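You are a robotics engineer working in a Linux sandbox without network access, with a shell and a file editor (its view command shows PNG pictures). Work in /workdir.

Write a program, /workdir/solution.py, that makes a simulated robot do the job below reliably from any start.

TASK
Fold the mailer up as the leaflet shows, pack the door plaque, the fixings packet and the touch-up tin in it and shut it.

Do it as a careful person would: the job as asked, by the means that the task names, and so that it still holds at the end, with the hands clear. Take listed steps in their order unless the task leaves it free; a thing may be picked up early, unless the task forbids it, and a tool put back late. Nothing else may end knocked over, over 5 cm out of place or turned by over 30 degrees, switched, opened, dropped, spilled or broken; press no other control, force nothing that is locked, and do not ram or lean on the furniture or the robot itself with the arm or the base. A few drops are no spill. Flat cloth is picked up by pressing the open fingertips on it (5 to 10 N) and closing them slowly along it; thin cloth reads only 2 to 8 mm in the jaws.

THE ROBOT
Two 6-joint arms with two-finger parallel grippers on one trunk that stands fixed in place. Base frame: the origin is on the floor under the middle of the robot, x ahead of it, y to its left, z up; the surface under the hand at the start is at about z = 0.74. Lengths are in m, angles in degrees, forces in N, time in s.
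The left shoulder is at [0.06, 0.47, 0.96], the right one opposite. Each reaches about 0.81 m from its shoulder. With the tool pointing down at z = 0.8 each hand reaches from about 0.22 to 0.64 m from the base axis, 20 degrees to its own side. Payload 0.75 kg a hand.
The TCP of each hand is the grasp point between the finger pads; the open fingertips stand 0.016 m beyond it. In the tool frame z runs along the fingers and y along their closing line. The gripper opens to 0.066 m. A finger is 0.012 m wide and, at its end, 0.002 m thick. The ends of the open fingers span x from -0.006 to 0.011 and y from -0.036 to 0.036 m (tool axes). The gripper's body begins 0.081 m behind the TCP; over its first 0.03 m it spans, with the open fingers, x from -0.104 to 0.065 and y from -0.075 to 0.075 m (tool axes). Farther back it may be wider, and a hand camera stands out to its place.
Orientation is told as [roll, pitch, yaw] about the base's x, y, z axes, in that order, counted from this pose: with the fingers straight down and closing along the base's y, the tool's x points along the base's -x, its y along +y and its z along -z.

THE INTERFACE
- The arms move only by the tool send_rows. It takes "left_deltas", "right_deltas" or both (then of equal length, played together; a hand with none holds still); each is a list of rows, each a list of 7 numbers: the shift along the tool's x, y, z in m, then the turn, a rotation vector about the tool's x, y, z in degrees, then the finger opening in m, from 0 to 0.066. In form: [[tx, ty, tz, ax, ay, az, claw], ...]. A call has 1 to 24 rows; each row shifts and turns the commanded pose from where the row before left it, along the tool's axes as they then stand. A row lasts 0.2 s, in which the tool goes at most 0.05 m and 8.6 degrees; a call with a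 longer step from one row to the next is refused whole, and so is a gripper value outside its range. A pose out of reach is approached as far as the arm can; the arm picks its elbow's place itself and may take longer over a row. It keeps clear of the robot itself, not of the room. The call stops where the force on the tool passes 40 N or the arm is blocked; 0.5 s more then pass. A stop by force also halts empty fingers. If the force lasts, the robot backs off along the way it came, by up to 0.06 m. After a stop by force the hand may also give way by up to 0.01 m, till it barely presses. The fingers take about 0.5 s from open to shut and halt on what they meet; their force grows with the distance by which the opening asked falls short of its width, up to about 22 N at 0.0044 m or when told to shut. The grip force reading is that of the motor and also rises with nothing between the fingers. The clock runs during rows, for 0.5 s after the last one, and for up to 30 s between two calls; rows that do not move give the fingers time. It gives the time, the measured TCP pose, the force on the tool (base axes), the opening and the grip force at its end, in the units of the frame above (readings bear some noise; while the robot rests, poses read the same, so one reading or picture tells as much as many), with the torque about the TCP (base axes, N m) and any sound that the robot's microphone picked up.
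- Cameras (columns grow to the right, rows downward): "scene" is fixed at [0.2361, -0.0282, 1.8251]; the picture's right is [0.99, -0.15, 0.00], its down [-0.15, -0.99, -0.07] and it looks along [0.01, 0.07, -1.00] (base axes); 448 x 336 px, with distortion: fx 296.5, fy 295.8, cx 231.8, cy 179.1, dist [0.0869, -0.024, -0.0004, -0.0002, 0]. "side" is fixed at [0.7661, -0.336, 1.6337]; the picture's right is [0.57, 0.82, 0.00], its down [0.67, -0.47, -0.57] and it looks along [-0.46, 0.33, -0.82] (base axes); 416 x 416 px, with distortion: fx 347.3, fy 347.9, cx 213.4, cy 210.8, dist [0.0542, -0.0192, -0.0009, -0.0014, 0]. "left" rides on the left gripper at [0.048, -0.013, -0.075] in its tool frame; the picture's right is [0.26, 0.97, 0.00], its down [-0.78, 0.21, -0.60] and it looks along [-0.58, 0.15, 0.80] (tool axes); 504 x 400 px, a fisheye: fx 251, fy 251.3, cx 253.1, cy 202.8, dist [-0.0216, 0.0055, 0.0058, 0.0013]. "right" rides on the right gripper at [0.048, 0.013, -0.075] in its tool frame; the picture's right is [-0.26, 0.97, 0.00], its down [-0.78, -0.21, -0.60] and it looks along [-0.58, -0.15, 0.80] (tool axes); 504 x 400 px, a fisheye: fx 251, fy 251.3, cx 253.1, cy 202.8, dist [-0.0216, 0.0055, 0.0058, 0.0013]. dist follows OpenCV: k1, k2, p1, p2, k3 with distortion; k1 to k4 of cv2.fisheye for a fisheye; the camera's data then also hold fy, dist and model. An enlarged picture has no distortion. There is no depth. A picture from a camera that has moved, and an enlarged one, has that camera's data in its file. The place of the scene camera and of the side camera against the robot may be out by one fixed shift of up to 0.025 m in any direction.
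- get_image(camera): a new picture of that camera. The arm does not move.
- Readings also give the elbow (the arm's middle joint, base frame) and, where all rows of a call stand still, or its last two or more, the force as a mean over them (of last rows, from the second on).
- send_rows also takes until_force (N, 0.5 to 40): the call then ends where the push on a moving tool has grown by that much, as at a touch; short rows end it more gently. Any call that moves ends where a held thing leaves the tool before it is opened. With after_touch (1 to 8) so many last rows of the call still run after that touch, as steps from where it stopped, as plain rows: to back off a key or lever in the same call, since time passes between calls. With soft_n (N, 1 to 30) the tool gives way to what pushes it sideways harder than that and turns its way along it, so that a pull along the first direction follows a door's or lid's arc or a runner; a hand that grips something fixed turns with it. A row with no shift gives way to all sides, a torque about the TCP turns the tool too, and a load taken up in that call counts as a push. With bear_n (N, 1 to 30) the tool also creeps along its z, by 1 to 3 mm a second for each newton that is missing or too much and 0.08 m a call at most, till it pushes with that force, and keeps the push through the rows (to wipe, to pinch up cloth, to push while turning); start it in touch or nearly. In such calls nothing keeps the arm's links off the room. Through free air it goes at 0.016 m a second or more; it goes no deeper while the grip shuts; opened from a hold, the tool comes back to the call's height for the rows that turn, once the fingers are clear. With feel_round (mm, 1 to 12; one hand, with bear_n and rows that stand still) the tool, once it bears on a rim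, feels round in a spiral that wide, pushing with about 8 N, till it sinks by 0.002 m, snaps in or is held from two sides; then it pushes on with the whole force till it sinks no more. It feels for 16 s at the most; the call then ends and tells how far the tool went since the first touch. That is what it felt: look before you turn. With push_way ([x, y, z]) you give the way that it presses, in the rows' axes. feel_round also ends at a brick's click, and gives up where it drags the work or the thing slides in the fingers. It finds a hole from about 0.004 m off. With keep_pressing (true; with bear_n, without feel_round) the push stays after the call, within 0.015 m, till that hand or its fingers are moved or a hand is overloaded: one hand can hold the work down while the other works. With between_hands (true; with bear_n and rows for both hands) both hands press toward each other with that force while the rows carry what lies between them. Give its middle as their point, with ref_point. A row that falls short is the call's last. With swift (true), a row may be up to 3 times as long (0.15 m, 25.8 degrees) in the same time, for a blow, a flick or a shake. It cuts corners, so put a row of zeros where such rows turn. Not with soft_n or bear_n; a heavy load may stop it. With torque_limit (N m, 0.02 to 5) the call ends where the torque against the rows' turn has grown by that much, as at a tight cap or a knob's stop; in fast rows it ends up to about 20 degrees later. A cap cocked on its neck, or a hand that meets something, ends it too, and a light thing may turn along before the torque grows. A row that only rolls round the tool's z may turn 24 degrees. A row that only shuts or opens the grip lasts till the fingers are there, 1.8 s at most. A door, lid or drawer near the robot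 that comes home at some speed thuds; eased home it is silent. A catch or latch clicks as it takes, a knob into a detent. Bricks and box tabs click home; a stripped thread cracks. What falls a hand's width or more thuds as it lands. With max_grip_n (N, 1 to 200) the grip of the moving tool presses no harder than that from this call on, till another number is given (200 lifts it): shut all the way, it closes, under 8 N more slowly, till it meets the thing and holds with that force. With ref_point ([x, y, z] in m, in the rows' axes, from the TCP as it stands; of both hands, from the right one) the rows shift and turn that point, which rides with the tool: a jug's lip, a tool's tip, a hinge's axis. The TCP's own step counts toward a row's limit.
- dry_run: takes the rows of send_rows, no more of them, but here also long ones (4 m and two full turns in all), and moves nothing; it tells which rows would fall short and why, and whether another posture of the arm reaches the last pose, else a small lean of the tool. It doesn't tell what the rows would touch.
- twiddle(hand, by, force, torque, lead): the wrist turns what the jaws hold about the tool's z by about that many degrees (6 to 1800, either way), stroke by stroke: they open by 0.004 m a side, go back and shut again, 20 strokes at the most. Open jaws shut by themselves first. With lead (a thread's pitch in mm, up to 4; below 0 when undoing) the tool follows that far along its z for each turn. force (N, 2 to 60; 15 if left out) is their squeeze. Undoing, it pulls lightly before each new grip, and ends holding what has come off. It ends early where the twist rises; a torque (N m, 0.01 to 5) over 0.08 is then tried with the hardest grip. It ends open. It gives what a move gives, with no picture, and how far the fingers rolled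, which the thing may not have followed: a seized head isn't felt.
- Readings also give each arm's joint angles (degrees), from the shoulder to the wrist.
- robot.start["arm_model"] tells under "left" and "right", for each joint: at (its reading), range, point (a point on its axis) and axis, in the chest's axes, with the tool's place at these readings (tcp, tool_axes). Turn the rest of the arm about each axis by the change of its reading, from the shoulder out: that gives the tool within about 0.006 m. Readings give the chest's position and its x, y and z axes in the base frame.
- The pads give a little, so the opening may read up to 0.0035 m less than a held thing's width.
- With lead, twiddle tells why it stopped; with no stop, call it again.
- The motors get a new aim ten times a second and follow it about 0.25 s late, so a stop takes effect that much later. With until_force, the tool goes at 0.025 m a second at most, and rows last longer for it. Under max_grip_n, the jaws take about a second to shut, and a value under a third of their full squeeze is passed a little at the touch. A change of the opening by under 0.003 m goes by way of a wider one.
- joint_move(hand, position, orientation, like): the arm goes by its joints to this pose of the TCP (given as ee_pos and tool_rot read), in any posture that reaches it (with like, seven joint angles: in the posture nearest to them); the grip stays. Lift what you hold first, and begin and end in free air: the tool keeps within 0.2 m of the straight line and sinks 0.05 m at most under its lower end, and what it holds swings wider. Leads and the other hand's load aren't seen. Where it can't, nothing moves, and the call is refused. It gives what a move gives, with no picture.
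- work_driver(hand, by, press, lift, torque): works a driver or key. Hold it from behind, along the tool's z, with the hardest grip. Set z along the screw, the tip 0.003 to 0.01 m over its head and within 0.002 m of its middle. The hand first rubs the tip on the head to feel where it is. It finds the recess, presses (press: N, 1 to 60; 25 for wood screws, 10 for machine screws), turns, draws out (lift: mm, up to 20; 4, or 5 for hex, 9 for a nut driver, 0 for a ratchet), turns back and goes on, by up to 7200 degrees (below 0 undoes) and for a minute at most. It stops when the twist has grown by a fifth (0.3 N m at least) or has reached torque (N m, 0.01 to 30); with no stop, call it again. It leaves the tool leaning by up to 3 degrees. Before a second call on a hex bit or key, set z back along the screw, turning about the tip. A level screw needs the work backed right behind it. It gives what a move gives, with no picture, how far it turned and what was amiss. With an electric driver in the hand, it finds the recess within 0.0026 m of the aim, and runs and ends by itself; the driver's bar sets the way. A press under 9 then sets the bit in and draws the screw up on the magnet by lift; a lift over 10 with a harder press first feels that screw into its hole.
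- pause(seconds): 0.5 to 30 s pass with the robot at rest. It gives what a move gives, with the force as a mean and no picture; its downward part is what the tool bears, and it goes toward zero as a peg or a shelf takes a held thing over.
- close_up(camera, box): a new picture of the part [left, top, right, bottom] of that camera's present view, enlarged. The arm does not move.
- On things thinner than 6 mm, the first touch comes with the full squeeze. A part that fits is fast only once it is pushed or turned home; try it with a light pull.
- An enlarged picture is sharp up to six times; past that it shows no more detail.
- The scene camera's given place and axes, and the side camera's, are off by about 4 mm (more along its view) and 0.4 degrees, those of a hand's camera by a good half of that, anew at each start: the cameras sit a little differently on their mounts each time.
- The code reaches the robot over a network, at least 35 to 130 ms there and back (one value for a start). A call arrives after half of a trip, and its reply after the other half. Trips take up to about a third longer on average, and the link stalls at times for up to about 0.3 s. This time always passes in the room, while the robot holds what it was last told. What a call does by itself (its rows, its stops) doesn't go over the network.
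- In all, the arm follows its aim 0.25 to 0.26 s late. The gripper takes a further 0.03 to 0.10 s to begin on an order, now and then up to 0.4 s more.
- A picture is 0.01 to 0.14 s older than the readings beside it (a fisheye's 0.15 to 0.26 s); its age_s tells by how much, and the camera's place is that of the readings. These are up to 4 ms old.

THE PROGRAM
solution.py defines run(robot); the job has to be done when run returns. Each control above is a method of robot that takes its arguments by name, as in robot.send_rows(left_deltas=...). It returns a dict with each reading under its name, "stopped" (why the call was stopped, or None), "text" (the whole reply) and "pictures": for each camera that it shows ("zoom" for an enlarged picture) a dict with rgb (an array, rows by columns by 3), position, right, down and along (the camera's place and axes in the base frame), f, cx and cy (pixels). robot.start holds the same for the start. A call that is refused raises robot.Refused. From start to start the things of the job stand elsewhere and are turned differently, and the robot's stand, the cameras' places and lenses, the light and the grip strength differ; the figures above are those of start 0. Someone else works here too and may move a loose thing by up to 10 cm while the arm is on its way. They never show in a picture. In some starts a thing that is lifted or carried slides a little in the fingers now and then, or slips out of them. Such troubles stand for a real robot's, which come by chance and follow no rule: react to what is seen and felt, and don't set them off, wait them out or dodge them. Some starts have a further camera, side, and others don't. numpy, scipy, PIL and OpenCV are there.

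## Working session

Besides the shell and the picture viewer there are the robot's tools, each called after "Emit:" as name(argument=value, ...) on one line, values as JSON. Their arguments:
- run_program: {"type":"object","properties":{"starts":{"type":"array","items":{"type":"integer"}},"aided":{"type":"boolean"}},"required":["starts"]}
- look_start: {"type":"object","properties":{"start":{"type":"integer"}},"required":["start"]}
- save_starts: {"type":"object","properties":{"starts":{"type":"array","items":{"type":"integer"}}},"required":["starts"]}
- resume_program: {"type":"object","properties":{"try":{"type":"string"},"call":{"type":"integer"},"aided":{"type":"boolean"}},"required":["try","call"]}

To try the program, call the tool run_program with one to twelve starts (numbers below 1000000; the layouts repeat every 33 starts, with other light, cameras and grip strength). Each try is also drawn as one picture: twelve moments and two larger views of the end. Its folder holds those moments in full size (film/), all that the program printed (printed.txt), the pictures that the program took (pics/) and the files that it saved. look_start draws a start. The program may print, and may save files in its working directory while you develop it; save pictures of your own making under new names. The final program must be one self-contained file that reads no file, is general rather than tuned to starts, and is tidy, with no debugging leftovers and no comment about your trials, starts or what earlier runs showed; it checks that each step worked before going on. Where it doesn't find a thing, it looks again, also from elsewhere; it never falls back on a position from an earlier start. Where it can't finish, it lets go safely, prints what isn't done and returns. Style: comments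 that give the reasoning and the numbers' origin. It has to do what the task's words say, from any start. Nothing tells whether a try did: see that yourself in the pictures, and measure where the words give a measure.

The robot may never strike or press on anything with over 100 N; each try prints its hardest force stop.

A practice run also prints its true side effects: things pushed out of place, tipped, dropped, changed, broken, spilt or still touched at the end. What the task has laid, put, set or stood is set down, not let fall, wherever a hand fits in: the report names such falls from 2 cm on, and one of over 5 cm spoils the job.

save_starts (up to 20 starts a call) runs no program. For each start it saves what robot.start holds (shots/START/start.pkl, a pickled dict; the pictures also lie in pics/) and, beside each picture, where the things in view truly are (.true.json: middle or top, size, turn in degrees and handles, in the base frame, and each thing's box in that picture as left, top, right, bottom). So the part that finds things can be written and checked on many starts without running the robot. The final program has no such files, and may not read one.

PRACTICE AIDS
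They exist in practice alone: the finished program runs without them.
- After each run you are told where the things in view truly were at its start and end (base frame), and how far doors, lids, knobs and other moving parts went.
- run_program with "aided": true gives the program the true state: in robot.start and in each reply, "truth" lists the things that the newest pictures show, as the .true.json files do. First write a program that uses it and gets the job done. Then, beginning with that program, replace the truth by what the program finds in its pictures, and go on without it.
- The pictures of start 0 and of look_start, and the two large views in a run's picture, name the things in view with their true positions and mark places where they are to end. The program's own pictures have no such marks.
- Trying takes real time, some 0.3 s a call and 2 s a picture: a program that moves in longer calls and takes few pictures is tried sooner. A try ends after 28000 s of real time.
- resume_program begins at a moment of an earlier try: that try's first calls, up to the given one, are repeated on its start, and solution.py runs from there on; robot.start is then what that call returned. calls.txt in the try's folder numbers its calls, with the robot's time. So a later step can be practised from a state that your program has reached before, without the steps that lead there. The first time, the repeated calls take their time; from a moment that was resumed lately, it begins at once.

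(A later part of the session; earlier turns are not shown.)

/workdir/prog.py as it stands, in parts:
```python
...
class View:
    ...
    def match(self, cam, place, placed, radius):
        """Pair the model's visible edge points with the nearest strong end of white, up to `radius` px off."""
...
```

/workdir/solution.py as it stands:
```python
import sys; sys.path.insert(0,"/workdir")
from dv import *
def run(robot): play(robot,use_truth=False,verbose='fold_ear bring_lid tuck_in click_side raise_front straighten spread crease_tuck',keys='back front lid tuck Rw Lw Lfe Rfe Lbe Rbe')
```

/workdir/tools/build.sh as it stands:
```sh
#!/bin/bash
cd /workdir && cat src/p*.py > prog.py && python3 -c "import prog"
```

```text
truly, parts that move: mailer right wall top turns from 90 (shut) to 0 (open) degrees: 0 at the start, 0 to 98.8 on the way, 85.7 at the end; mailer right outer wall turns from 90 (shut) to 0 (open) degrees: -0 at the start, -0 to 90.4 on the way, 89.5 at the end; mailer right inner wall turns from 90 (shut) to 0 (open) degrees: 0 at the start, 0 to 108.6 on the way, 93.7 at the end; mailer right front ear turns from 90 (shut) to 0 (open) degrees: -0 at the start, -31.2 to 163.5 on the way, 89.4 at the end; mailer right back ear turns from 90 (shut) to 0 (open) degrees: -0 at the start, -1.8 to 157.4 on the way, 89.4 at the end; mailer left inner wall turns from 90 (shut) to 0 (open) degrees: 0 at the start, -0.1 to 100.2 on the way, 86.2 at the end; mailer left wall top turns from 90 (shut) to 0 (open) degrees: 0 at the start, 0 to 99.2 on the way, 93.2 at the end; mailer front wall turns from 90 (shut) to 0 (open) degrees: 0 at the start, 0 to 149.5 on the way, 84.6 at the end
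ok

start 127: the program ran to its end; ended at 665 s after 422 calls; force stops 2, the hardest at 49 N; side effects: none; picture: runs/115_start127/film.png
truly, at the start (base frame, m): mailer middle [0.34, 0.017, 0.741], turned -53.0 degrees; door plaque middle [0.458, 0.372, 0.748], turned 145.0 degrees; mailer inside top [0.343, 0.019, 0.743], turned -53.0 degrees; fixings packet middle [0.447, -0.291, 0.748], turned -122.0 degrees; touch-up tin middle [0.351, -0.233, 0.748], turned 139.0 degrees; mailer right inner wall middle [0.458, -0.141, 0.741], turned to 0.0 degrees (shut 90.0, open 0.0); mailer right wall top middle [0.437, -0.113, 0.741], turned to 0.0 degrees (shut 90.0, open 0.0); mailer right front ear middle [0.34, -0.125, 0.741], turned to -0.0 degrees (shut 90.0, open 0.0); mailer left back ear middle [0.34, 0.159, 0.741], turned to 0.0 degrees (shut 90.0, open 0.0); mailer right outer wall middle [0.416, -0.084, 0.741], turned to -0.0 degrees (shut 90.0, open 0.0); mailer back wall middle [0.409, 0.069, 0.741], turned to -0.0 degrees (shut 90.0, open 0.0); mailer left outer wall middle [0.264, 0.118, 0.741], turned to -0.0 degrees (shut 90.0, open 0.0); mailer left wall top middle [0.243, 0.146, 0.741], turned to 0.0 degrees (shut 90.0, open 0.0); mailer left lid wing middle [0.414, 0.205, 0.741], turned to 0.0 degrees (shut 90.0, open 0.0); mailer lid middle [0.477, 0.12, 0.741], turned to -0.0 degrees (shut 90.0, open 0.0); mailer left inner wall middle [0.222, 0.175, 0.741], turned to 0.0 degrees (shut 90.0, open 0.0)
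truly, at the end (base frame, m): mailer middle [0.366, 0.004, 0.741], turned -89.0 degrees; door plaque middle [0.364, 0.006, 0.751], turned 91.0 degrees; mailer inside top [0.37, 0.004, 0.743], turned -89.0 degrees; fixings packet middle [0.362, 0.037, 0.767], turned -89.0 degrees; mailer left wall top middle [0.364, 0.094, 0.807], turned to 86.1 degrees (shut 90.0, open 0.0); mailer right wall top middle [0.368, -0.086, 0.807], turned to 84.9 degrees (shut 90.0, open 0.0); mailer left front ear middle [0.331, 0.093, 0.775], turned to 89.4 degrees (shut 90.0, open 0.0); mailer right front ear middle [0.335, -0.087, 0.775], turned to 89.4 degrees (shut 90.0, open 0.0); mailer left outer wall middle [0.364, 0.097, 0.774], turned to 89.5 degrees (shut 90.0, open 0.0); mailer left inner wall middle [0.364, 0.09, 0.775], turned to 93.2 degrees (shut 90.0, open 0.0); mailer right outer wall middle [0.369, -0.09, 0.774], turned to 89.5 degrees (shut 90.0, open 0.0); mailer left lid wing middle [0.374, 0.084, 0.78], turned to 93.7 degrees (shut 90.0, open 0.0); mailer right inner wall middle [0.368, -0.083, 0.775], turned to 94.4 degrees (shut 90.0, open 0.0); mailer left back ear middle [0.398, 0.095, 0.775], turned to 89.4 degrees (shut 90.0, open 0.0); mailer right lid wing middle [0.377, -0.077, 0.78], turned to 92.7 degrees (shut 90.0, open 0.0); mailer right back ear middle [0.402, -0.086, 0.775], turned to 89.4 degrees (shut 90.0, open 0.0)
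truly, parts that move: mailer right inner wall turns from 90 (shut) to 0 (open) degrees: 0 at the start, 0 to 109 on the way, 94.4 at the end; mailer right wall top turns from 90 (shut) to 0 (open) degrees: 0 at the start, 0 to 87.3 on the way, 84.9 at the end; mailer right front ear turns from 90 (shut) to 0 (open) degrees: -0 at the start, -30.6 to 161.7 on the way, 89.4 at the end; mailer left back ear turns from 90 (shut) to 0 (open) degrees: 0 at the start, 0 to 164 on the way, 89.4 at the end; mailer right outer wall turns from 90 (shut) to 0 (open) degrees: -0 at the start, -0.4 to 90.4 on the way, 89.5 at the end; mailer back wall turns from 90 (shut) to 0 (open) degrees: -0 at the start, -0.1 to 89.4 on the way, 84.4 at the end; mailer left outer wall turns from 90 (shut) to 0 (open) degrees: -0 at the start, -0 to 90.5 on the way, 89.5 at the end; mailer left wall top turns from 90 (shut) to 0 (open) degrees: 0 at the start, 0 to 98.7 on the way, 86.1 at the end
ok

start 129: the program ran to its end; ended at 687 s after 445 calls; force stops 0; side effects: none; picture: runs/115_start129/film.png
truly, at the start (base frame, m): mailer middle [0.356, -0.012, 0.741], turned -80.0 degrees; door plaque middle [0.379, 0.424, 0.748], turned 151.0 degrees; mailer inside top [0.36, -0.011, 0.743], turned -80.0 degrees; fixings packet middle [0.566, -0.168, 0.748], turned -155.0 degrees; touch-up tin middle [0.46, -0.358, 0.748], turned 175.0 degrees; mailer right inner wall middle [0.39, -0.206, 0.741], turned to 0.0 degrees (shut 90.0, open 0.0); mailer right wall top middle [0.384, -0.171, 0.741], turned to 0.0 degrees (shut 90.0, open 0.0); mailer right outer wall middle [0.378, -0.136, 0.741], turned to -0.0 degrees (shut 90.0, open 0.0); mailer left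 outer wall middle [0.335, 0.113, 0.741], turned to -0.0 degrees (shut 90.0, open 0.0); mailer left wall top middle [0.329, 0.148, 0.741], turned to 0.0 degrees (shut 90.0, open 0.0); mailer right back ear middle [0.459, -0.109, 0.741], turned to 0.0 degrees (shut 90.0, open 0.0); mailer left inner wall middle [0.323, 0.183, 0.741], turned to 0.0 degrees (shut 90.0, open 0.0); mailer left back ear middle [0.421, 0.115, 0.741], turned to 0.0 degrees (shut 90.0, open 0.0); mailer left front ear middle [0.253, 0.086, 0.741], turned to -0.0 degrees (shut 90.0, open 0.0); mailer right front ear middle [0.292, -0.138, 0.741], turned to -0.0 degrees (shut 90.0, open 0.0); mailer back wall middle [0.442, 0.003, 0.741], turned to -0.0 degrees (shut 90.0, open 0.0)
truly, at the end (base frame, m): mailer middle [0.37, 0.007, 0.741], turned -89.0 degrees; door plaque middle [0.369, 0.007, 0.751], turned 91.0 degrees; mailer inside top [0.374, 0.007, 0.743], turned -89.0 degrees; fixings packet middle [0.365, 0.04, 0.767], turned -90.0 degrees; touch-up tin middle [0.377, -0.027, 0.767], turned -45.0 degrees; mailer left wall top middle [0.368, 0.097, 0.807], turned to 80.4 degrees (shut 90.0, open 0.0); mailer right wall top middle [0.371, -0.083, 0.807], turned to 82.0 degrees (shut 90.0, open 0.0); mailer left front ear middle [0.335, 0.097, 0.775], turned to 89.4 degrees (shut 90.0, open 0.0); mailer left outer wall middle [0.368, 0.101, 0.774], turned to 89.6 degrees (shut 90.0, open 0.0); mailer left inner wall middle [0.368, 0.093, 0.776], turned to 98.8 degrees (shut 90.0, open 0.0); mailer right front ear middle [0.337, -0.084, 0.775], turned to 89.4 degrees (shut 90.0, open 0.0); mailer left lid wing middle [0.378, 0.086, 0.78], turned to 96.4 degrees (shut 90.0, open 0.0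); mailer right outer wall middle [0.371, -0.087, 0.774], turned to 89.6 degrees (shut 90.0, open 0.0); mailer left back ear middle [0.402, 0.098, 0.775], turned to 89.4 degrees (shut 90.0, open 0.0); mailer right inner wall middle [0.371, -0.079, 0.775], turned to 97.3 degrees (shut 90.0, open 0.0); mailer right lid wing middle [0.381, -0.073, 0.78], turned to 94.4 degrees (shut 90.0, open 0.0)
truly, parts that move: mailer right inner wall turns from 90 (shut) to 0 (open) degrees: 0 at the start, 0 to 107.1 on the way, 97.3 at the end; mailer right wall top turns from 90 (shut) to 0 (open) degrees: 0 at the start, 0 to 85 on the way, 82 at the end; mailer right outer wall turns from 90 (shut) to 0 (open) degrees: -0 at the start, -0 to 90.5 on the way, 89.6 at the end; mailer left outer wall turns from 90 (shut) to 0 (open) degrees: -0 at the start, -1.1 to 90.4 on the way, 89.6 at the end; mailer left wall top turns from 90 (shut) to 0 (open) degrees: 0 at the start, 0 to 90.1 on the way, 80.4 at the end; mailer right back ear turns from 90 (shut) to 0 (open) degrees: 0 at the start, 0 to 162.2 on the way, 89.4 at the end; mailer left inner wall turns from 90 (shut) to 0 (open) degrees: 0 at the start, 0 to 107.5 on the way, 98.8 at the end; mailer left back ear turns from 90 (shut) to 0 (open) degrees: 0 at the start, 0 to 158.5 on the way, 89.4 at the end
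ok

start 130: the program ran to its end; ended at 645 s after 414 calls; force stops 0; side effects: none; picture: runs/115_start130/film.png
truly, at the start (base frame, m): mailer middle [0.298, -0.018, 0.741], turned -104.0 degrees; door plaque middle [0.433, 0.394, 0.748], turned -149.0 degrees; mailer inside top [0.302, -0.018, 0.743], turned -104.0 degrees; fixings packet middle [0.399, -0.238, 0.748], turned 16.0 degrees; touch-up tin middle [0.497, -0.404, 0.748], turned -79.0 degrees; mailer left outer wall middle [0.328, 0.105, 0.741], turned to -0.0 degrees (shut 90.0, open 0.0); mailer left front ear middle [0.242, 0.113, 0.741], turned to -0.0 degrees (shut 90.0, open 0.0); mailer right lid wing middle [0.439, -0.161, 0.741], turned to 0.0 degrees (shut 90.0, open 0.0); mailer front wall middle [0.214, 0.003, 0.741], turned to -0.0 degrees (shut 90.0, open 0.0); mailer left wall top middle [0.336, 0.14, 0.741], turned to 0.0 degrees (shut 90.0, open 0.0); mailer left back ear middle [0.408, 0.073, 0.741], turned to 0.0 degrees (shut 90.0, open 0.0); mailer left inner wall middle [0.345, 0.174, 0.741], turned to 0.0 degrees (shut 90.0, open 0.0); mailer back wall middle [0.382, -0.038, 0.741], turned to -0.0 degrees (shut 90.0, open 0.0); mailer right back ear middle [0.353, -0.148, 0.741], turned to 0.0 degrees (shut 90.0, open 0.0); mailer right front ear middle [0.188, -0.108, 0.741], turned to -0.0 degrees (shut 90.0, open 0.0); mailer right outer wall middle [0.268, -0.14, 0.741], turned to -0.0 degrees (shut 90.0, open 0.0)
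truly, at the end (base frame, m): mailer middle [0.366, 0.008, 0.741], turned -90.0 degrees; door plaque middle [0.366, 0.011, 0.751], turned 90.0 degrees; mailer inside top [0.37, 0.008, 0.743], turned -90.0 degrees; touch-up tin middle [0.366, -0.025, 0.767], turned 101.0 degrees; mailer left wall top middle [0.367, 0.098, 0.807], turned to 81.8 degrees (shut 90.0, open 0.0); mailer right wall top middle [0.366, -0.083, 0.807], turned to 81.7 degrees (shut 90.0, open 0.0); mailer left front ear middle [0.333, 0.098, 0.775], turned to 89.4 degrees (shut 90.0, open 0.0); mailer left outer wall middle [0.367, 0.101, 0.774], turned to 89.6 degrees (shut 90.0, open 0.0); mailer right front ear middle [0.331, -0.082, 0.775], turned to 89.4 degrees (shut 90.0, open 0.0); mailer left inner wall middle [0.367, 0.094, 0.776], turned to 97.5 degrees (shut 90.0, open 0.0); mailer right outer wall middle [0.365, -0.086, 0.774], turned to 89.6 degrees (shut 90.0, open 0.0); mailer left lid wing middle [0.377, 0.089, 0.78], turned to 92.2 degrees (shut 90.0, open 0.0); mailer right inner wall middle [0.366, -0.079, 0.776], turned to 97.6 degrees (shut 90.0, open 0.0); mailer left back ear middle [0.401, 0.098, 0.775], turned to 89.4 degrees (shut 90.0, open 0.0); mailer right lid wing middle [0.376, -0.073, 0.78], turned to 93.5 degrees (shut 90.0, open 0.0); mailer right back ear middle [0.4, -0.083, 0.775], turned to 89.4 degrees (shut 90.0, open 0.0)
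truly, parts that move: mailer left outer wall turns from 90 (shut) to 0 (open) degrees: -0 at the start, -0 to 90.4 on the way, 89.6 at the end; mailer left front ear turns from 90 (shut) to 0 (open) degrees: -0 at the start, -31.7 to 159 on the way, 89.4 at the end; mailer right lid wing turns from 90 (shut) to 0 (open) degrees: 0 at the start, -25.6 to 166.7 on the way, 93.5 at the end; mailer front wall turns from 90 (shut) to 0 (open) degrees: -0 at the start, -0 to 149.7 on the way, 83 at the end; mailer left wall top turns from 90 (shut) to 0 (open) degrees: 0 at the start, 0 to 91.6 on the way, 81.8 at the end; mailer left back ear turns from 90 (shut) to 0 (open) degrees: 0 at the start, 0 to 158 on the way, 89.4 at the end; mailer left inner wall turns from 90 (shut) to 0 (open) degrees: 0 at the start, 0 to 105.7 on the way, 97.5 at the end; mailer back wall turns from 90 (shut) to 0 (open) degrees: -0 at the start, -0.1 to 88.7 on the way, 83.1 at the end
ok

start 103: the program ran to its end; ended at 666 s after 424 calls; force stops 0; side effects: none; picture: runs/115_start103/film.png
truly, at the start (base frame, m): mailer middle [0.271, -0.022, 0.741], turned -90.0 degrees; door plaque middle [0.577, 0.314, 0.748], turned 75.0 degrees; mailer inside top [0.275, -0.022, 0.743], turned -90.0 degrees; fixings packet middle [0.375, -0.393, 0.748], turned 36.0 degrees; touch-up tin middle [0.541, -0.231, 0.748], turned -26.0 degrees; mailer left back ear middle [0.356, 0.092, 0.741], turned to 0.0 degrees (shut 90.0, open 0.0); mailer back wall middle [0.358, -0.022, 0.741], turned to -0.0 degrees (shut 90.0, open 0.0); mailer left outer wall middle [0.271, 0.104, 0.741], turned to -0.0 degrees (shut 90.0, open 0.0); mailer left lid wing middle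 [0.442, 0.085, 0.741], turned to 0.0 degrees (shut 90.0, open 0.0); mailer left wall top middle [0.271, 0.14, 0.741], turned to 0.0 degrees (shut 90.0, open 0.0); mailer lid middle [0.443, -0.021, 0.741], turned to -0.0 degrees (shut 90.0, open 0.0); mailer left inner wall middle [0.271, 0.175, 0.741], turned to 0.0 degrees (shut 90.0, open 0.0); mailer left front ear middle [0.186, 0.091, 0.741], turned to -0.0 degrees (shut 90.0, open 0.0); mailer right wall top middle [0.272, -0.184, 0.741], turned to 0.0 degrees (shut 90.0, open 0.0); mailer right outer wall middle [0.272, -0.148, 0.741], turned to -0.0 degrees (shut 90.0, open 0.0); mailer right back ear middle [0.357, -0.136, 0.741], turned to 0.0 degrees (shut 90.0, open 0.0)
truly, at the end (base frame, m): mailer middle [0.365, 0.004, 0.741], turned -86.0 degrees; door plaque middle [0.363, 0.004, 0.751], turned 94.0 degrees; mailer inside top [0.369, 0.005, 0.743], turned -86.0 degrees; fixings packet middle [0.358, 0.038, 0.767], turned 94.0 degrees; touch-up tin middle [0.374, -0.03, 0.767], turned 97.0 degrees; mailer left wall top middle [0.358, 0.094, 0.807], turned to 81.9 degrees (shut 90.0, open 0.0); mailer right wall top middle [0.371, -0.086, 0.807], turned to 83.3 degrees (shut 90.0, open 0.0); mailer left front ear middle [0.324, 0.092, 0.775], turned to 89.4 degrees (shut 90.0, open 0.0); mailer left outer wall middle [0.358, 0.098, 0.774], turned to 89.6 degrees (shut 90.0, open 0.0); mailer right front ear middle [0.337, -0.088, 0.775], turned to 89.4 degrees (shut 90.0, open 0.0); mailer left inner wall middle [0.359, 0.091, 0.776], turned to 97.4 degrees (shut 90.0, open 0.0); mailer left lid wing middle [0.369, 0.085, 0.78], turned to 94.0 degrees (shut 90.0, open 0.0); mailer left back ear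 middle [0.392, 0.097, 0.775], turned to 89.4 degrees (shut 90.0, open 0.0); mailer right outer wall middle [0.372, -0.089, 0.774], turned to 89.5 degrees (shut 90.0, open 0.0); mailer right inner wall middle [0.371, -0.082, 0.775], turned to 96.0 degrees (shut 90.0, open 0.0); mailer right lid wing middle [0.381, -0.076, 0.78], turned to 91.5 degrees (shut 90.0, open 0.0)
truly, parts that move: mailer left back ear turns from 90 (shut) to 0 (open) degrees: 0 at the start, 0 to 156 on the way, 89.4 at the end; mailer back wall turns from 90 (shut) to 0 (open) degrees: -0 at the start, -0.1 to 88.9 on the way, 83.1 at the end; mailer left outer wall turns from 90 (shut) to 0 (open) degrees: -0 at the start, -0 to 90.4 on the way, 89.6 at the end; mailer left lid wing turns from 90 (shut) to 0 (open) degrees: 0 at the start, -0.1 to 166.8 on the way, 94 at the end; mailer left wall top turns from 90 (shut) to 0 (open) degrees: 0 at the start, 0 to 98.5 on the way, 81.9 at the end; mailer lid turns from 90 (shut) to 0 (open) degrees: -0 at the start, -45.3 to 99.5 on the way, 99.4 at the end; mailer left inner wall turns from 90 (shut) to 0 (open) degrees: 0 at the start, 0 to 108.1 on the way, 97.4 at the end; mailer left front ear turns from 90 (shut) to 0 (open) degrees: -0 at the start, -31.3 to 162 on the way, 89.4 at the end
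ok

start 110: the program ran to its end; ended at 728 s after 451 calls; force stops 3, the hardest at 45 N; side effects: none; picture: runs/115_start110/film.png
truly, at the start (base frame, m): mailer middle [0.345, -0.019, 0.741], turned -53.0 degrees; door plaque middle [0.494, 0.315, 0.748], turned 75.0 degrees; mailer inside top [0.348, -0.017, 0.743], turned -53.0 degrees; fixings packet middle [0.593, -0.265, 0.748], turned -158.0 degrees; touch-up tin middle [0.377, -0.338, 0.748], turned -39.0 degrees; mailer left outer wall middle [0.268, 0.081, 0.741], turned to -0.0 degrees (shut 90.0, open 0.0); mailer left wall top middle [0.247, 0.109, 0.741], turned to 0.0 degrees (shut 90.0, open 0.0); mailer left front ear middle [0.208, 0.02, 0.741], turned to -0.0 degrees (shut 90.0, open 0.0); mailer right front ear middle [0.346, -0.162, 0.741], turned to -0.0 degrees (shut 90.0, open 0.0); mailer left inner wall middle [0.225, 0.137, 0.741], turned to 0.0 degrees (shut 90.0, open 0.0); mailer left back ear middle [0.344, 0.123, 0.741], turned to 0.0 degrees (shut 90.0, open 0.0); mailer front wall middle [0.276, -0.072, 0.741], turned to 0.0 degrees (shut 90.0, open 0.0); mailer back wall middle [0.414, 0.033, 0.741], turned to -0.0 degrees (shut 90.0, open 0.0); mailer right outer wall middle [0.421, -0.12, 0.741], turned to -0.0 degrees (shut 90.0, open 0.0); mailer right wall top middle [0.443, -0.148, 0.741], turned to 0.0 degrees (shut 90.0, open 0.0); mailer left lid wing middle [0.417, 0.169, 0.741], turned to 0.0 degrees (shut 90.0, open 0.0)
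truly, at the end (base frame, m): mailer middle [0.363, 0.007, 0.741], turned -88.0 degrees; door plaque middle [0.361, 0.009, 0.751], turned 93.0 degrees; mailer inside top [0.367, 0.008, 0.743], turned -88.0 degrees; fixings packet middle [0.359, 0.04, 0.767], turned -88.0 degrees; touch-up tin middle [0.368, -0.028, 0.767], turned 119.0 degrees; mailer left wall top middle [0.36, 0.098, 0.807], turned to 86.5 degrees (shut 90.0, open 0.0); mailer right wall top middle [0.366, -0.083, 0.807], turned to 82.9 degrees (shut 90.0, open 0.0); mailer left front ear middle [0.326, 0.096, 0.775], turned to 89.6 degrees (shut 90.0, open 0.0); mailer left outer wall middle [0.36, 0.101, 0.774], turned to 89.6 degrees (shut 90.0, open 0.0); mailer left inner wall middle [0.36, 0.094, 0.775], turned to 92.9 degrees (shut 90.0, open 0.0); mailer right front ear middle [0.332, -0.084, 0.775], turned to 89.6 degrees (shut 90.0, open 0.0); mailer left lid wing middle [0.365, 0.088, 0.78], turned to 94.0 degrees (shut 90.0, open 0.0); mailer left back ear middle [0.391, 0.099, 0.773], turned to 89.5 degrees (shut 90.0, open 0.0); mailer right outer wall middle [0.366, -0.086, 0.774], turned to 89.6 degrees (shut 90.0, open 0.0); mailer right inner wall middle [0.366, -0.079, 0.775], turned to 96.4 degrees (shut 90.0, open 0.0); mailer right lid wing middle [0.37, -0.073, 0.78], turned to 94.0 degrees (shut 90.0, open 0.0)
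truly, parts that move: mailer left outer wall turns from 90 (shut) to 0 (open) degrees: -0 at the start, -0 to 90.4 on the way, 89.6 at the end; mailer left wall top turns from 90 (shut) to 0 (open) degrees: 0 at the start, 0 to 99.2 on the way, 86.5 at the end; mailer left front ear turns from 90 (shut) to 0 (open) degrees: -0 at the start, -36.6 to 163.2 on the way, 89.6 at the end; mailer right front ear turns from 90 (shut) to 0 (open) degrees: -0 at the start, -36.6 to 164.1 on the way, 89.6 at the end; mailer left inner wall turns from 90 (shut) to 0 (open) degrees: 0 at the start, 0 to 109.1 on the way, 92.9 at the end; mailer left back ear turns from 90 (shut) to 0 (open) degrees: 0 at the start, 0 to 159.3 on the way, 89.5 at the end; mailer front wall turns from 90 (shut) to 0 (open) degrees: 0 at the start, 0 to 150.9 on the way, 83.3 at the end; mailer back wall turns from 90 (shut) to 0 (open) degrees: -0 at the start, -0.1 to 90.7 on the way, 88.4 at the end
ok

start 118: the program ran to its end; ended at 621 s after 400 calls; force stops 1, the hardest at 40 N; side effects: none; picture: runs/115_start118/film.png
truly, at the start (base frame, m): mailer middle [0.327, -0.017, 0.741], turned -81.0 degrees; door plaque middle [0.316, 0.343, 0.748], turned -10.0 degrees; mailer inside top [0.331, -0.016, 0.743], turned -81.0 degrees; fixings packet middle [0.513, -0.4, 0.748], turned 160.0 degrees; touch-up tin middle [0.359, -0.322, 0.748], turned -46.0 degrees; mailer right inner wall middle [0.359, -0.211, 0.741], turned to 0.0 degrees (shut 90.0, open 0.0); mailer right wall top middle [0.354, -0.177, 0.741], turned to 0.0 degrees (shut 90.0, open 0.0); mailer right outer wall middle [0.348, -0.141, 0.741], turned to -0.0 degrees (shut 90.0, open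 0.0); mailer right front ear middle [0.262, -0.143, 0.741], turned to -0.0 degrees (shut 90.0, open 0.0); mailer left outer wall middle [0.307, 0.108, 0.741], turned to -0.0 degrees (shut 90.0, open 0.0); mailer left front ear middle [0.225, 0.082, 0.741], turned to -0.0 degrees (shut 90.0, open 0.0); mailer right back ear middle [0.43, -0.115, 0.741], turned to 0.0 degrees (shut 90.0, open 0.0); mailer left wall top middle [0.301, 0.143, 0.741], turned to 0.0 degrees (shut 90.0, open 0.0); mailer front wall middle [0.242, -0.031, 0.741], turned to 0.0 degrees (shut 90.0, open 0.0); mailer left inner wall middle [0.296, 0.178, 0.741], turned to 0.0 degrees (shut 90.0, open 0.0); mailer left back ear middle [0.393, 0.109, 0.741], turned to 0.0 degrees (shut 90.0, open 0.0)
truly, at the end (base frame, m): mailer middle [0.36, -0.002, 0.741], turned -88.0 degrees; door plaque middle [0.361, 0.001, 0.751], turned -88.0 degrees; mailer inside top [0.364, -0.002, 0.743], turned -88.0 degrees; fixings packet middle [0.357, 0.03, 0.767], turned -87.0 degrees; touch-up tin middle [0.362, -0.038, 0.767], turned 118.0 degrees; mailer right wall top middle [0.364, -0.093, 0.807], turned to 88.1 degrees (shut 90.0, open 0.0); mailer left wall top middle [0.357, 0.088, 0.807], turned to 85.5 degrees (shut 90.0, open 0.0); mailer right front ear middle [0.33, -0.094, 0.775], turned to 89.4 degrees (shut 90.0, open 0.0); mailer left front ear middle [0.323, 0.086, 0.775], turned to 89.4 degrees (shut 90.0, open 0.0); mailer right outer wall middle [0.364, -0.096, 0.774], turned to 89.5 degrees (shut 90.0, open 0.0); mailer left outer wall middle [0.356, 0.091, 0.774], turned to 89.5 degrees (shut 90.0, open 0.0); mailer right inner wall middle [0.364, -0.089, 0.775], turned to 91.3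 degrees (shut 90.0, open 0.0); mailer left inner wall middle [0.357, 0.084, 0.775], turned to 93.8 degrees (shut 90.0, open 0.0); mailer right lid wing middle [0.373, -0.083, 0.78], turned to 92.5 degrees (shut 90.0, open 0.0); mailer left lid wing middle [0.367, 0.078, 0.78], turned to 93.9 degrees (shut 90.0, open 0.0); mailer left back ear middle [0.39, 0.089, 0.775], turned to 89.4 degrees (shut 90.0, open 0.0)
truly, parts that move: mailer right inner wall turns from 90 (shut) to 0 (open) degrees: 0 at the start, 0 to 108.4 on the way, 91.3 at the end; mailer right wall top turns from 90 (shut) to 0 (open) degrees: 0 at the start, 0 to 88.1 on the way, 88.1 at the end; mailer right outer wall turns from 90 (shut) to 0 (open) degrees: -0 at the start, -0 to 90.4 on the way, 89.5 at the end; mailer right front ear turns from 90 (shut) to 0 (open) degrees: -0 at the start, -33.1 to 164.2 on the way, 89.4 at the end; mailer left outer wall turns from 90 (shut) to 0 (open) degrees: -0 at the start, -0 to 90.4 on the way, 89.5 at the end; mailer left front ear turns from 90 (shut) to 0 (open) degrees: -0 at the start, -33.1 to 160.2 on the way, 89.4 at the end; mailer right back ear turns from 90 (shut) to 0 (open) degrees: 0 at the start, 0 to 158.9 on the way, 89.4 at the end; mailer left wall top turns from 90 (shut) to 0 (open) degrees: 0 at the start, 0 to 99.4 on the way, 85.5 at the end
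ok
```

```bash
cd /workdir; cp prog.py /tmp/prog_115.py; cp -r src /tmp/src_115; for s in 127 130; do echo == $s; sed -n '/== left_wing/,/== pack_items/p' runs/115_start$s/log.txt | cut -c1-150; done; python3 - <<'E'
import re,glob,collections
for f in sorted(glob.glob('/workdir/runs/115_start*/log.txt')):
    c=collections.Counter(); st=[]
    for l in open(f):
        m=re.match(r'#\d+ (\w+):\d+',l)
        if m: c[m[1]]+=1
        m=re.match(r'\s+>> (\w+):(\d+) [\d.]+ (.*)',l)
        if m and 'stopped' in m[3] and 'left the tool' not in m[3]: st.append(m[1]+':'+m[2][-3:])
    print(f[-11:-8],' '.join(f'{k[:9]}={v}' for k,v in c.items() if k in('drag_blank','pry_wing','lift_back','fold_ear','click_side','straighten_front','fold_wing','crease_tuck','tuck_in','bring_lid_forward','put_back')),st)
E
```

```text
== 127
== left_wing 319
#42 plaque left [302,354,89] 0.57 [ 0.5 -1.8 -0.2]
#43 follow_mailer:1251 523s moved[-1,1,0] err[ 0.5 -1.  -0.1]  sh0.47/61 sh0.47/60
#44 pack:1466 535s moved[-1,0,0] err[ 0.4 -1.   0.1]  sh0.49/106
#45 packet right [499,-360,150] 0.76 [ 0.6 -0.4  0.4]
#46 follow_mailer:1251 552s moved[0,1,0] err[ 0.2 10.8  0.1]  sh0.49/66 sh0.58/95
#47 follow_mailer:1255 552s moved[0,-11,0] err[ 0.3 -0.8  0.1]  sh0.55/148
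#48 pack:1466 566s moved[0,1,0] err[ 0.8 -0.9  0.2] Lt=86(-6) sh0.52/153
#49 up tin right [390,-438,0] 0.75 [-0.8  0.8  0. ]
#50 follow_mailer:1251 586s moved[-1,1,0] err[ 0.3 -0.9  0. ] Lt=86(-3) sh0.49/67 sh0.49/68
#51 pack:1466 600s moved[-1,1,0] err[ 0.8 -0.6  0.1]  sh0.51/103
== pack_items 384
== 130
== left_wing 307
#42 plaque left [303,356,89] 0.59 [ 0.3 -1.  -0. ]
#43 follow_mailer:1251 496s moved[0,0,0] err[ 0.3 -0.  -0.1]  sh0.58/42 sh0.58/42
#44 pack:1466 511s moved[0,0,0] err[ 0.5  0.  -0.1]  sh0.62/67
#45 packet right [390,-442,59] 0.72 [-0.8  0.7 -0.5]
#46 follow_mailer:1251 528s moved[-1,0,0] err[-0.   0.6 -0. ]  sh0.65/53 sh0.65/53
#47 pack:1466 541s moved[-1,0,0] err[ 0.6  0.1 -0.1]  sh0.60/103
#48 up tin right [500,-405,1] 0.79 [-0.4 -0.1  0. ]
#49 follow_mailer:1251 564s moved[-1,0,0] err[ 0.   0.1 -0. ]  sh0.61/54 sh0.61/54
#50 pack:1466 579s moved[-1,0,0] err[ 0.7  0.2 -0.1]  sh0.61/64
== pack_items 374
103 drag_blan=2 pry_wing=2 lift_back=1 fold_ear=5 straighte=1 click_sid=4 crease_tu=1 fold_wing=2 bring_lid=1 tuck_in=1 []
110 drag_blan=8 pry_wing=3 lift_back=1 fold_ear=5 straighte=1 click_sid=4 crease_tu=1 fold_wing=2 bring_lid=1 tuck_in=1 ['click_side:691', 'click_side:691', 'click_side:691']
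112 drag_blan=2 pry_wing=2 lift_back=1 fold_ear=7 put_back=1 straighte=1 click_sid=4 crease_tu=1 fold_wing=2 bring_lid=1 tuck_in=1 ['fold_ear:638', 'fold_ear:638', 'fold_ear:638', 'click_side:691', 'click_side:691']
114 drag_blan=2 pry_wing=2 lift_back=1 fold_ear=5 straighte=1 click_sid=4 crease_tu=1 fold_wing=2 bring_lid=1 tuck_in=1 ['click_side:691']
115 drag_blan=2 pry_wing=2 lift_back=1 fold_ear=5 straighte=1 click_sid=4 crease_tu=1 fold_wing=2 bring_lid=1 tuck_in=1 ['click_side:691']
116 drag_blan=6 pry_wing=2 lift_back=1 fold_ear=7 put_back=1 straighte=1 click_sid=4 crease_tu=1 fold_wing=2 bring_lid=1 tuck_in=1 ['fold_ear:635', 'fold_ear:638', 'fold_ear:638', 'click_side:691', 'click_side:691']
117 drag_blan=2 pry_wing=3 lift_back=1 fold_ear=5 straighte=1 click_sid=4 crease_tu=1 fold_wing=2 bring_lid=1 tuck_in=1 ['click_side:691']
118 drag_blan=6 pry_wing=2 lift_back=1 fold_ear=5 straighte=1 click_sid=4 crease_tu=1 fold_wing=2 bring_lid=1 tuck_in=1 ['click_side:691']
121 drag_blan=4 pry_wing=3 lift_back=1 fold_ear=7 put_back=1 straighte=1 click_sid=4 crease_tu=1 fold_wing=2 bring_lid=1 tuck_in=1 ['fold_ear:638', 'click_side:691']
127 drag_blan=2 pry_wing=2 lift_back=1 fold_ear=5 straighte=1 click_sid=4 crease_tu=1 fold_wing=2 bring_lid=1 tuck_in=1 ['click_side:691', 'click_side:691']
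129 drag_blan=8 pry_wing=2 lift_back=1 fold_ear=5 straighte=1 click_sid=4 crease_tu=1 fold_wing=2 bring_lid=1 tuck_in=1 []
130 drag_blan=2 pry_wing=2 lift_back=1 fold_ear=5 straighte=1 click_sid=4 crease_tu=1 fold_wing=2 bring_lid=1 tuck_in=1 []
```

View /workdir/runs/115_start127/film.png

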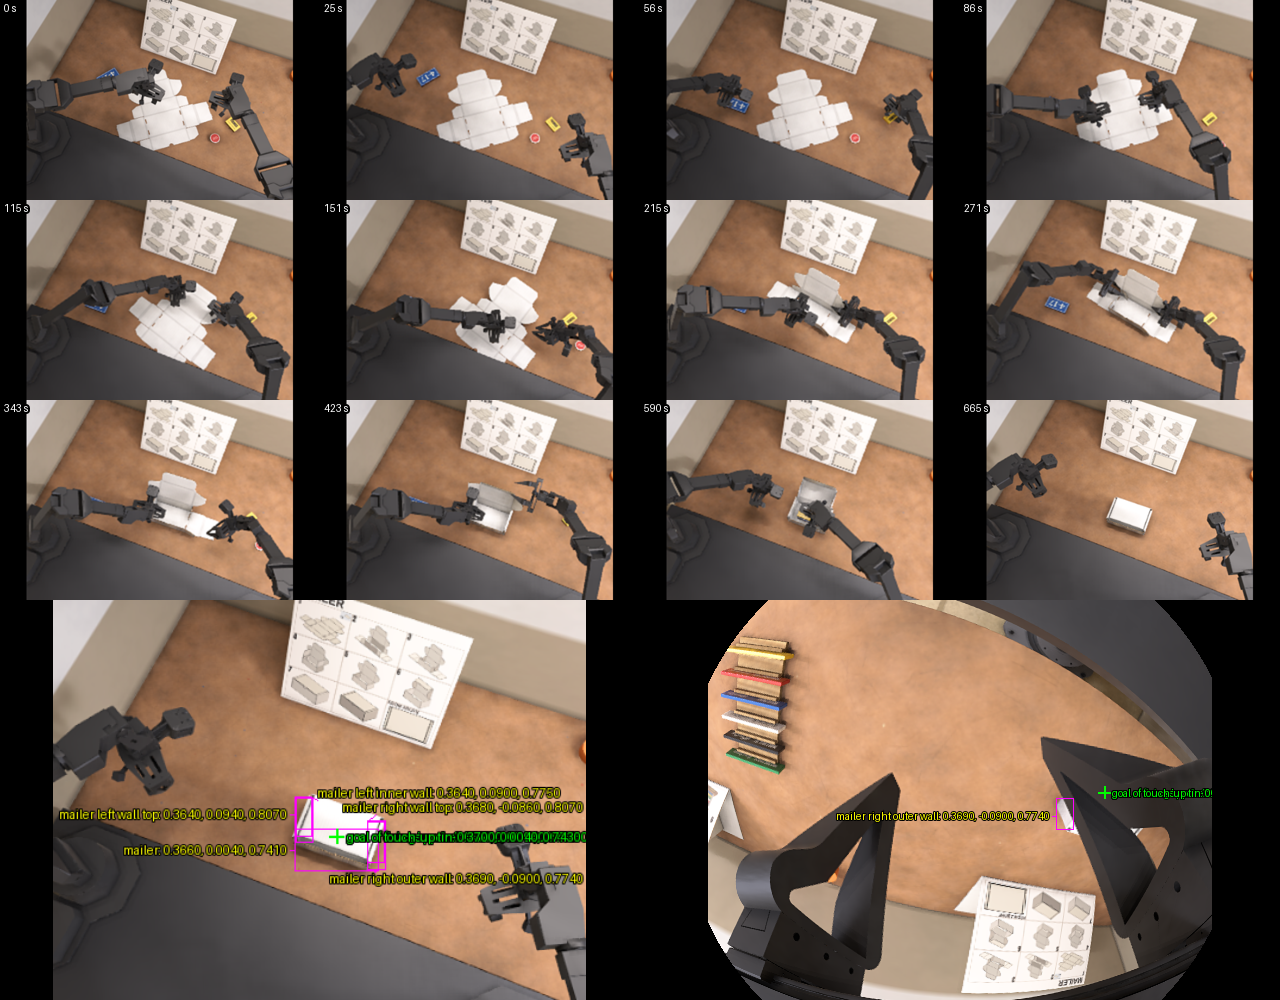

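```bash
cd /workdir; tools/build.sh; cp prog.py solution.py; grep -n "^import\|^from\|open(" solution.py; ls runs | sed 's/.*start//' | sort -n | uniq | tail -3
```

```text
11:import time
12:from collections import namedtuple
13:from contextlib import contextmanager, suppress
15:import cv2
16:import numpy as np
17:from scipy.optimize import least_squares
18:from scipy.spatial.transform import Rotation
127
129
130
```

Emit:
run_program(starts=[1000,1001,1002,1003,1004,1005,1006,1007,1008,1009,1010,1011])

```text
start 1000: the program ran to its end; ended at 680 s after 421 calls; force stops 2, the hardest at 50 N; side effects: none; picture: runs/116_start1000/film.png
truly, at the start (base frame, m): mailer middle [0.328, -0.115, 0.741], turned -88.0 degrees; door plaque middle [0.421, 0.436, 0.748], turned -98.0 degrees; mailer inside top [0.332, -0.115, 0.743], turned -88.0 degrees; fixings packet middle [0.547, -0.313, 0.748], turned 139.0 degrees; touch-up tin middle [0.393, -0.452, 0.748], turned 2.0 degrees; mailer left wall top middle [0.322, 0.047, 0.741], turned to 0.0 degrees (shut 90.0, open 0.0); mailer left outer wall middle [0.324, 0.011, 0.741], turned to -0.0 degrees (shut 90.0, open 0.0); mailer left inner wall middle [0.321, 0.082, 0.741], turned to 0.0 degrees (shut 90.0, open 0.0); mailer left back ear middle [0.409, 0.002, 0.741], turned to 0.0 degrees (shut 90.0, open 0.0); mailer left front ear middle [0.239, -0.004, 0.741], turned to -0.0 degrees (shut 90.0, open 0.0); mailer left lid wing middle [0.496, -0.003, 0.741], turned to 0.0 degrees (shut 90.0, open 0.0); mailer back wall middle [0.415, -0.112, 0.741], turned to -0.0 degrees (shut 90.0, open 0.0); mailer front wall middle [0.242, -0.118, 0.741], turned to 0.0 degrees (shut 90.0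, open 0.0); mailer lid middle [0.5, -0.108, 0.741], turned to -0.0 degrees (shut 90.0, open 0.0); mailer right wall top middle [0.334, -0.277, 0.741], turned to 0.0 degrees (shut 90.0, open 0.0); mailer right inner wall middle [0.336, -0.312, 0.741], turned to 0.0 degrees (shut 90.0, open 0.0)
truly, at the end (base frame, m): mailer middle [0.364, -0.001, 0.741], turned -86.0 degrees; door plaque middle [0.362, 0.001, 0.751], turned 93.0 degrees; mailer inside top [0.368, 0.0, 0.743], turned -86.0 degrees; fixings packet middle [0.36, 0.034, 0.767], turned -86.0 degrees; touch-up tin middle [0.366, -0.036, 0.767], turned -174.0 degrees; mailer left wall top middle [0.358, 0.089, 0.807], turned to 84.4 degrees (shut 90.0, open 0.0); mailer right wall top middle [0.37, -0.091, 0.807], turned to 88.1 degrees (shut 90.0, open 0.0); mailer left front ear middle [0.324, 0.087, 0.775], turned to 89.4 degrees (shut 90.0, open 0.0); mailer right front ear middle [0.336, -0.093, 0.775], turned to 89.4 degrees (shut 90.0, open 0.0); mailer left outer wall middle [0.358, 0.093, 0.774], turned to 89.5 degrees (shut 90.0, open 0.0); mailer left inner wall middle [0.358, 0.086, 0.775], turned to 94.9 degrees (shut 90.0, open 0.0); mailer right outer wall middle [0.37, -0.094, 0.774], turned to 89.5 degrees (shut 90.0, open 0.0); mailer left lid wing middle [0.369, 0.081, 0.78], turned to 92.9 degrees (shut 90.0, open 0.0); mailer left back ear middle [0.392, 0.091, 0.775], turned to 89.4 degrees (shut 90.0, open 0.0); mailer right inner wall middle [0.37, -0.087, 0.775], turned to 91.3 degrees (shut 90.0, open 0.0); mailer right lid wing middle [0.379, -0.081, 0.78], turned to 91.0 degrees (shut 90.0, open 0.0)
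truly, parts that move: mailer left wall top turns from 90 (shut) to 0 (open) degrees: 0 at the start, 0 to 99.3 on the way, 84.4 at the end; mailer left outer wall turns from 90 (shut) to 0 (open) degrees: -0 at the start, -0 to 90.4 on the way, 89.5 at the end; mailer left inner wall turns from 90 (shut) to 0 (open) degrees: 0 at the start, 0 to 111.3 on the way, 94.9 at the end; mailer left back ear turns from 90 (shut) to 0 (open) degrees: 0 at the start, 0 to 153.5 on the way, 89.4 at the end; mailer left front ear turns from 90 (shut) to 0 (open) degrees: -0 at the start, -36.8 to 164.2 on the way, 89.4 at the end; mailer left lid wing turns from 90 (shut) to 0 (open) degrees: 0 at the start, 0 to 165.8 on the way, 92.9 at the end; mailer back wall turns from 90 (shut) to 0 (open) degrees: -0 at the start, -0 to 90.6 on the way, 83.7 at the end; mailer front wall turns from 90 (shut) to 0 (open) degrees: 0 at the start, 0 to 150.9 on the way, 83.6 at the end
The mailer is folded, packed and shut.

start 1001: the program ran to its end; ended at 147 s after 100 calls; force stops 0; side effects: none; picture: runs/116_start1001/film.png
truly, at the start (base frame, m): mailer middle [0.345, -0.019, 0.741], turned -53.0 degrees; door plaque middle [0.494, 0.315, 0.748], turned 75.0 degrees; mailer inside top [0.348, -0.017, 0.743], turned -53.0 degrees; fixings packet middle [0.593, -0.265, 0.748], turned -158.0 degrees; touch-up tin middle [0.377, -0.338, 0.748], turned -39.0 degrees; mailer left back ear middle [0.344, 0.123, 0.741], turned to 0.0 degrees (shut 90.0, open 0.0); mailer left outer wall middle [0.268, 0.081, 0.741], turned to -0.0 degrees (shut 90.0, open 0.0); mailer back wall middle [0.414, 0.033, 0.741], turned to -0.0 degrees (shut 90.0, open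 0.0); mailer left wall top middle [0.247, 0.109, 0.741], turned to 0.0 degrees (shut 90.0, open 0.0); mailer left lid wing middle [0.417, 0.169, 0.741], turned to 0.0 degrees (shut 90.0, open 0.0); mailer left inner wall middle [0.225, 0.137, 0.741], turned to 0.0 degrees (shut 90.0, open 0.0); mailer lid middle [0.481, 0.084, 0.741], turned to -0.0 degrees (shut 90.0, open 0.0); mailer left front ear middle [0.208, 0.02, 0.741], turned to -0.0 degrees (shut 90.0, open 0.0); mailer front wall middle [0.276, -0.072, 0.741], turned to 0.0 degrees (shut 90.0, open 0.0); mailer right front ear middle [0.346, -0.162, 0.741], turned to -0.0 degrees (shut 90.0, open 0.0); mailer right back ear middle [0.481, -0.058, 0.741], turned to 0.0 degrees (shut 90.0, open 0.0)
truly, at the end (base frame, m): mailer middle [0.311, -0.033, 0.741], turned -105.0 degrees; door plaque middle [0.3, 0.359, 0.748], turned -150.0 degrees; mailer inside top [0.315, -0.034, 0.743], turned -105.0 degrees; fixings packet middle [0.502, -0.36, 0.748], turned -121.0 degrees; touch-up tin middle [0.392, -0.437, 0.748], turned -60.0 degrees; mailer right inner wall middle [0.26, -0.223, 0.742], turned to 0.0 degrees (shut 90.0, open 0.0); mailer right wall top middle [0.27, -0.189, 0.742], turned to 0.1 degrees (shut 90.0, open 0.0); mailer right outer wall middle [0.279, -0.155, 0.741], turned to -0.0 degrees (shut 90.0, open 0.0); mailer right back ear middle [0.364, -0.165, 0.742], turned to 0.0 degrees (shut 90.0, open 0.0); mailer left inner wall middle [0.362, 0.157, 0.742], turned to -0.0 degrees (shut 90.0, open 0.0); mailer right front ear middle [0.2, -0.121, 0.742], turned to 0.0 degrees (shut 90.0, open 0.0); mailer right lid wing middle [0.45, -0.18, 0.742], turned to 0.0 degrees (shut 90.0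, open 0.0); mailer left wall top middle [0.353, 0.123, 0.742], turned to 0.2 degrees (shut 90.0, open 0.0); mailer left front ear middle [0.258, 0.099, 0.742], turned to 0.1 degrees (shut 90.0, open 0.0); mailer left outer wall middle [0.344, 0.089, 0.741], turned to -0.0 degrees (shut 90.0, open 0.0); name slat middle [0.31, -0.69, 0.761], turned -90.0 degrees
truly, parts that move: mailer left back ear turns from 90 (shut) to 0 (open) degrees: 0 at the start, 0 to 0.1 on the way, 0.1 at the end; mailer left outer wall turns from 90 (shut) to 0 (open) degrees: -0 at the start, -0 to -0 on the way, -0 at the end; mailer back wall turns from 90 (shut) to 0 (open) degrees: -0 at the start, -0 to -0 on the way, -0 at the end; mailer left wall top turns from 90 (shut) to 0 (open) degrees: 0 at the start, 0 to 0.2 on the way, 0.2 at the end; mailer left lid wing turns from 90 (shut) to 0 (open) degrees: 0 at the start, 0 to 0 on the way, 0 at the end; mailer left inner wall turns from 90 (shut) to 0 (open) degrees: 0 at the start, 0 to 0 on the way, -0 at the end; mailer lid turns from 90 (shut) to 0 (open) degrees: -0 at the start, -0 to -0 on the way, -0 at the end; mailer left front ear turns from 90 (shut) to 0 (open) degrees: -0 at the start, -0 to 0.1 on the way, 0.1 at the end
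Stopped because the blank does not slide to its spot. Not done: making room; raising the front and back walls; folding the ears and side walls; folding the lid's flaps; packing; shutting the lid.

start 1002: the program ran to its end; ended at 666 s after 442 calls; force stops 3, the hardest at 40 N; side effects: none; picture: runs/116_start1002/film.png
truly, at the start (base frame, m): mailer middle [0.299, -0.043, 0.741], turned -107.0 degrees; door plaque middle [0.526, 0.261, 0.748], turned -25.0 degrees; mailer inside top [0.303, -0.045, 0.743], turned -107.0 degrees; fixings packet middle [0.486, -0.368, 0.748], turned 53.0 degrees; touch-up tin middle [0.381, -0.275, 0.748], turned 39.0 degrees; mailer right back ear middle [0.348, -0.177, 0.741], turned to 0.0 degrees (shut 90.0, open 0.0); mailer right inner wall middle [0.243, -0.232, 0.741], turned to 0.0 degrees (shut 90.0, open 0.0); mailer right wall top middle [0.253, -0.199, 0.741], turned to 0.0 degrees (shut 90.0, open 0.0); mailer right lid wing middle [0.433, -0.194, 0.741], turned to 0.0 degrees (shut 90.0, open 0.0); mailer right outer wall middle [0.263, -0.164, 0.741], turned to -0.0 degrees (shut 90.0, open 0.0); mailer left outer wall middle [0.335, 0.077, 0.741], turned to -0.0 degrees (shut 90.0, open 0.0); mailer left wall top middle [0.345, 0.112, 0.741], turned to 0.0 degrees (shut 90.0, open 0.0); mailer left inner wall middle [0.355, 0.145, 0.741], turned to 0.0 degrees (shut 90.0, open 0.0); mailer left back ear middle [0.413, 0.041, 0.741], turned to 0.0 degrees (shut 90.0, open 0.0); mailer left front ear middle [0.25, 0.09, 0.741], turned to -0.0 degrees (shut 90.0, open 0.0); mailer back wall middle [0.382, -0.068, 0.741], turned to -0.0 degrees (shut 90.0, open 0.0)
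truly, at the end (base frame, m): mailer middle [0.364, 0.003, 0.741], turned -89.0 degrees; door plaque middle [0.363, 0.003, 0.751], turned -88.0 degrees; mailer inside top [0.368, 0.003, 0.743], turned -89.0 degrees; fixings packet middle [0.371, 0.028, 0.767], turned 90.0 degrees; mailer left wall top middle [0.363, 0.093, 0.806], turned to 92.4 degrees (shut 90.0, open 0.0); mailer right wall top middle [0.366, -0.087, 0.806], turned to 91.5 degrees (shut 90.0, open 0.0); mailer left front ear middle [0.33, 0.093, 0.775], turned to 89.4 degrees (shut 90.0, open 0.0); mailer right front ear middle [0.332, -0.088, 0.775], turned to 89.4 degrees (shut 90.0, open 0.0); mailer left outer wall middle [0.363, 0.096, 0.774], turned to 89.5 degrees (shut 90.0, open 0.0); name slat middle [0.31, -0.64, 0.761], turned -90.0 degrees; mailer right outer wall middle [0.366, -0.091, 0.774], turned to 89.5 degrees (shut 90.0, open 0.0); mailer left inner wall middle [0.363, 0.089, 0.774], turned to 87.0 degrees (shut 90.0, open 0.0); mailer left lid wing middle [0.37, 0.083, 0.78], turned to 94.4 degrees (shut 90.0, open 0.0); mailer right inner wall middle [0.366, -0.083, 0.774], turned to 87.8 degrees (shut 90.0, open 0.0); mailer left back ear middle [0.395, 0.094, 0.774], turned to 89.4 degrees (shut 90.0, open 0.0); name slat middle [0.352, -0.64, 0.761], turned -90.0 degrees
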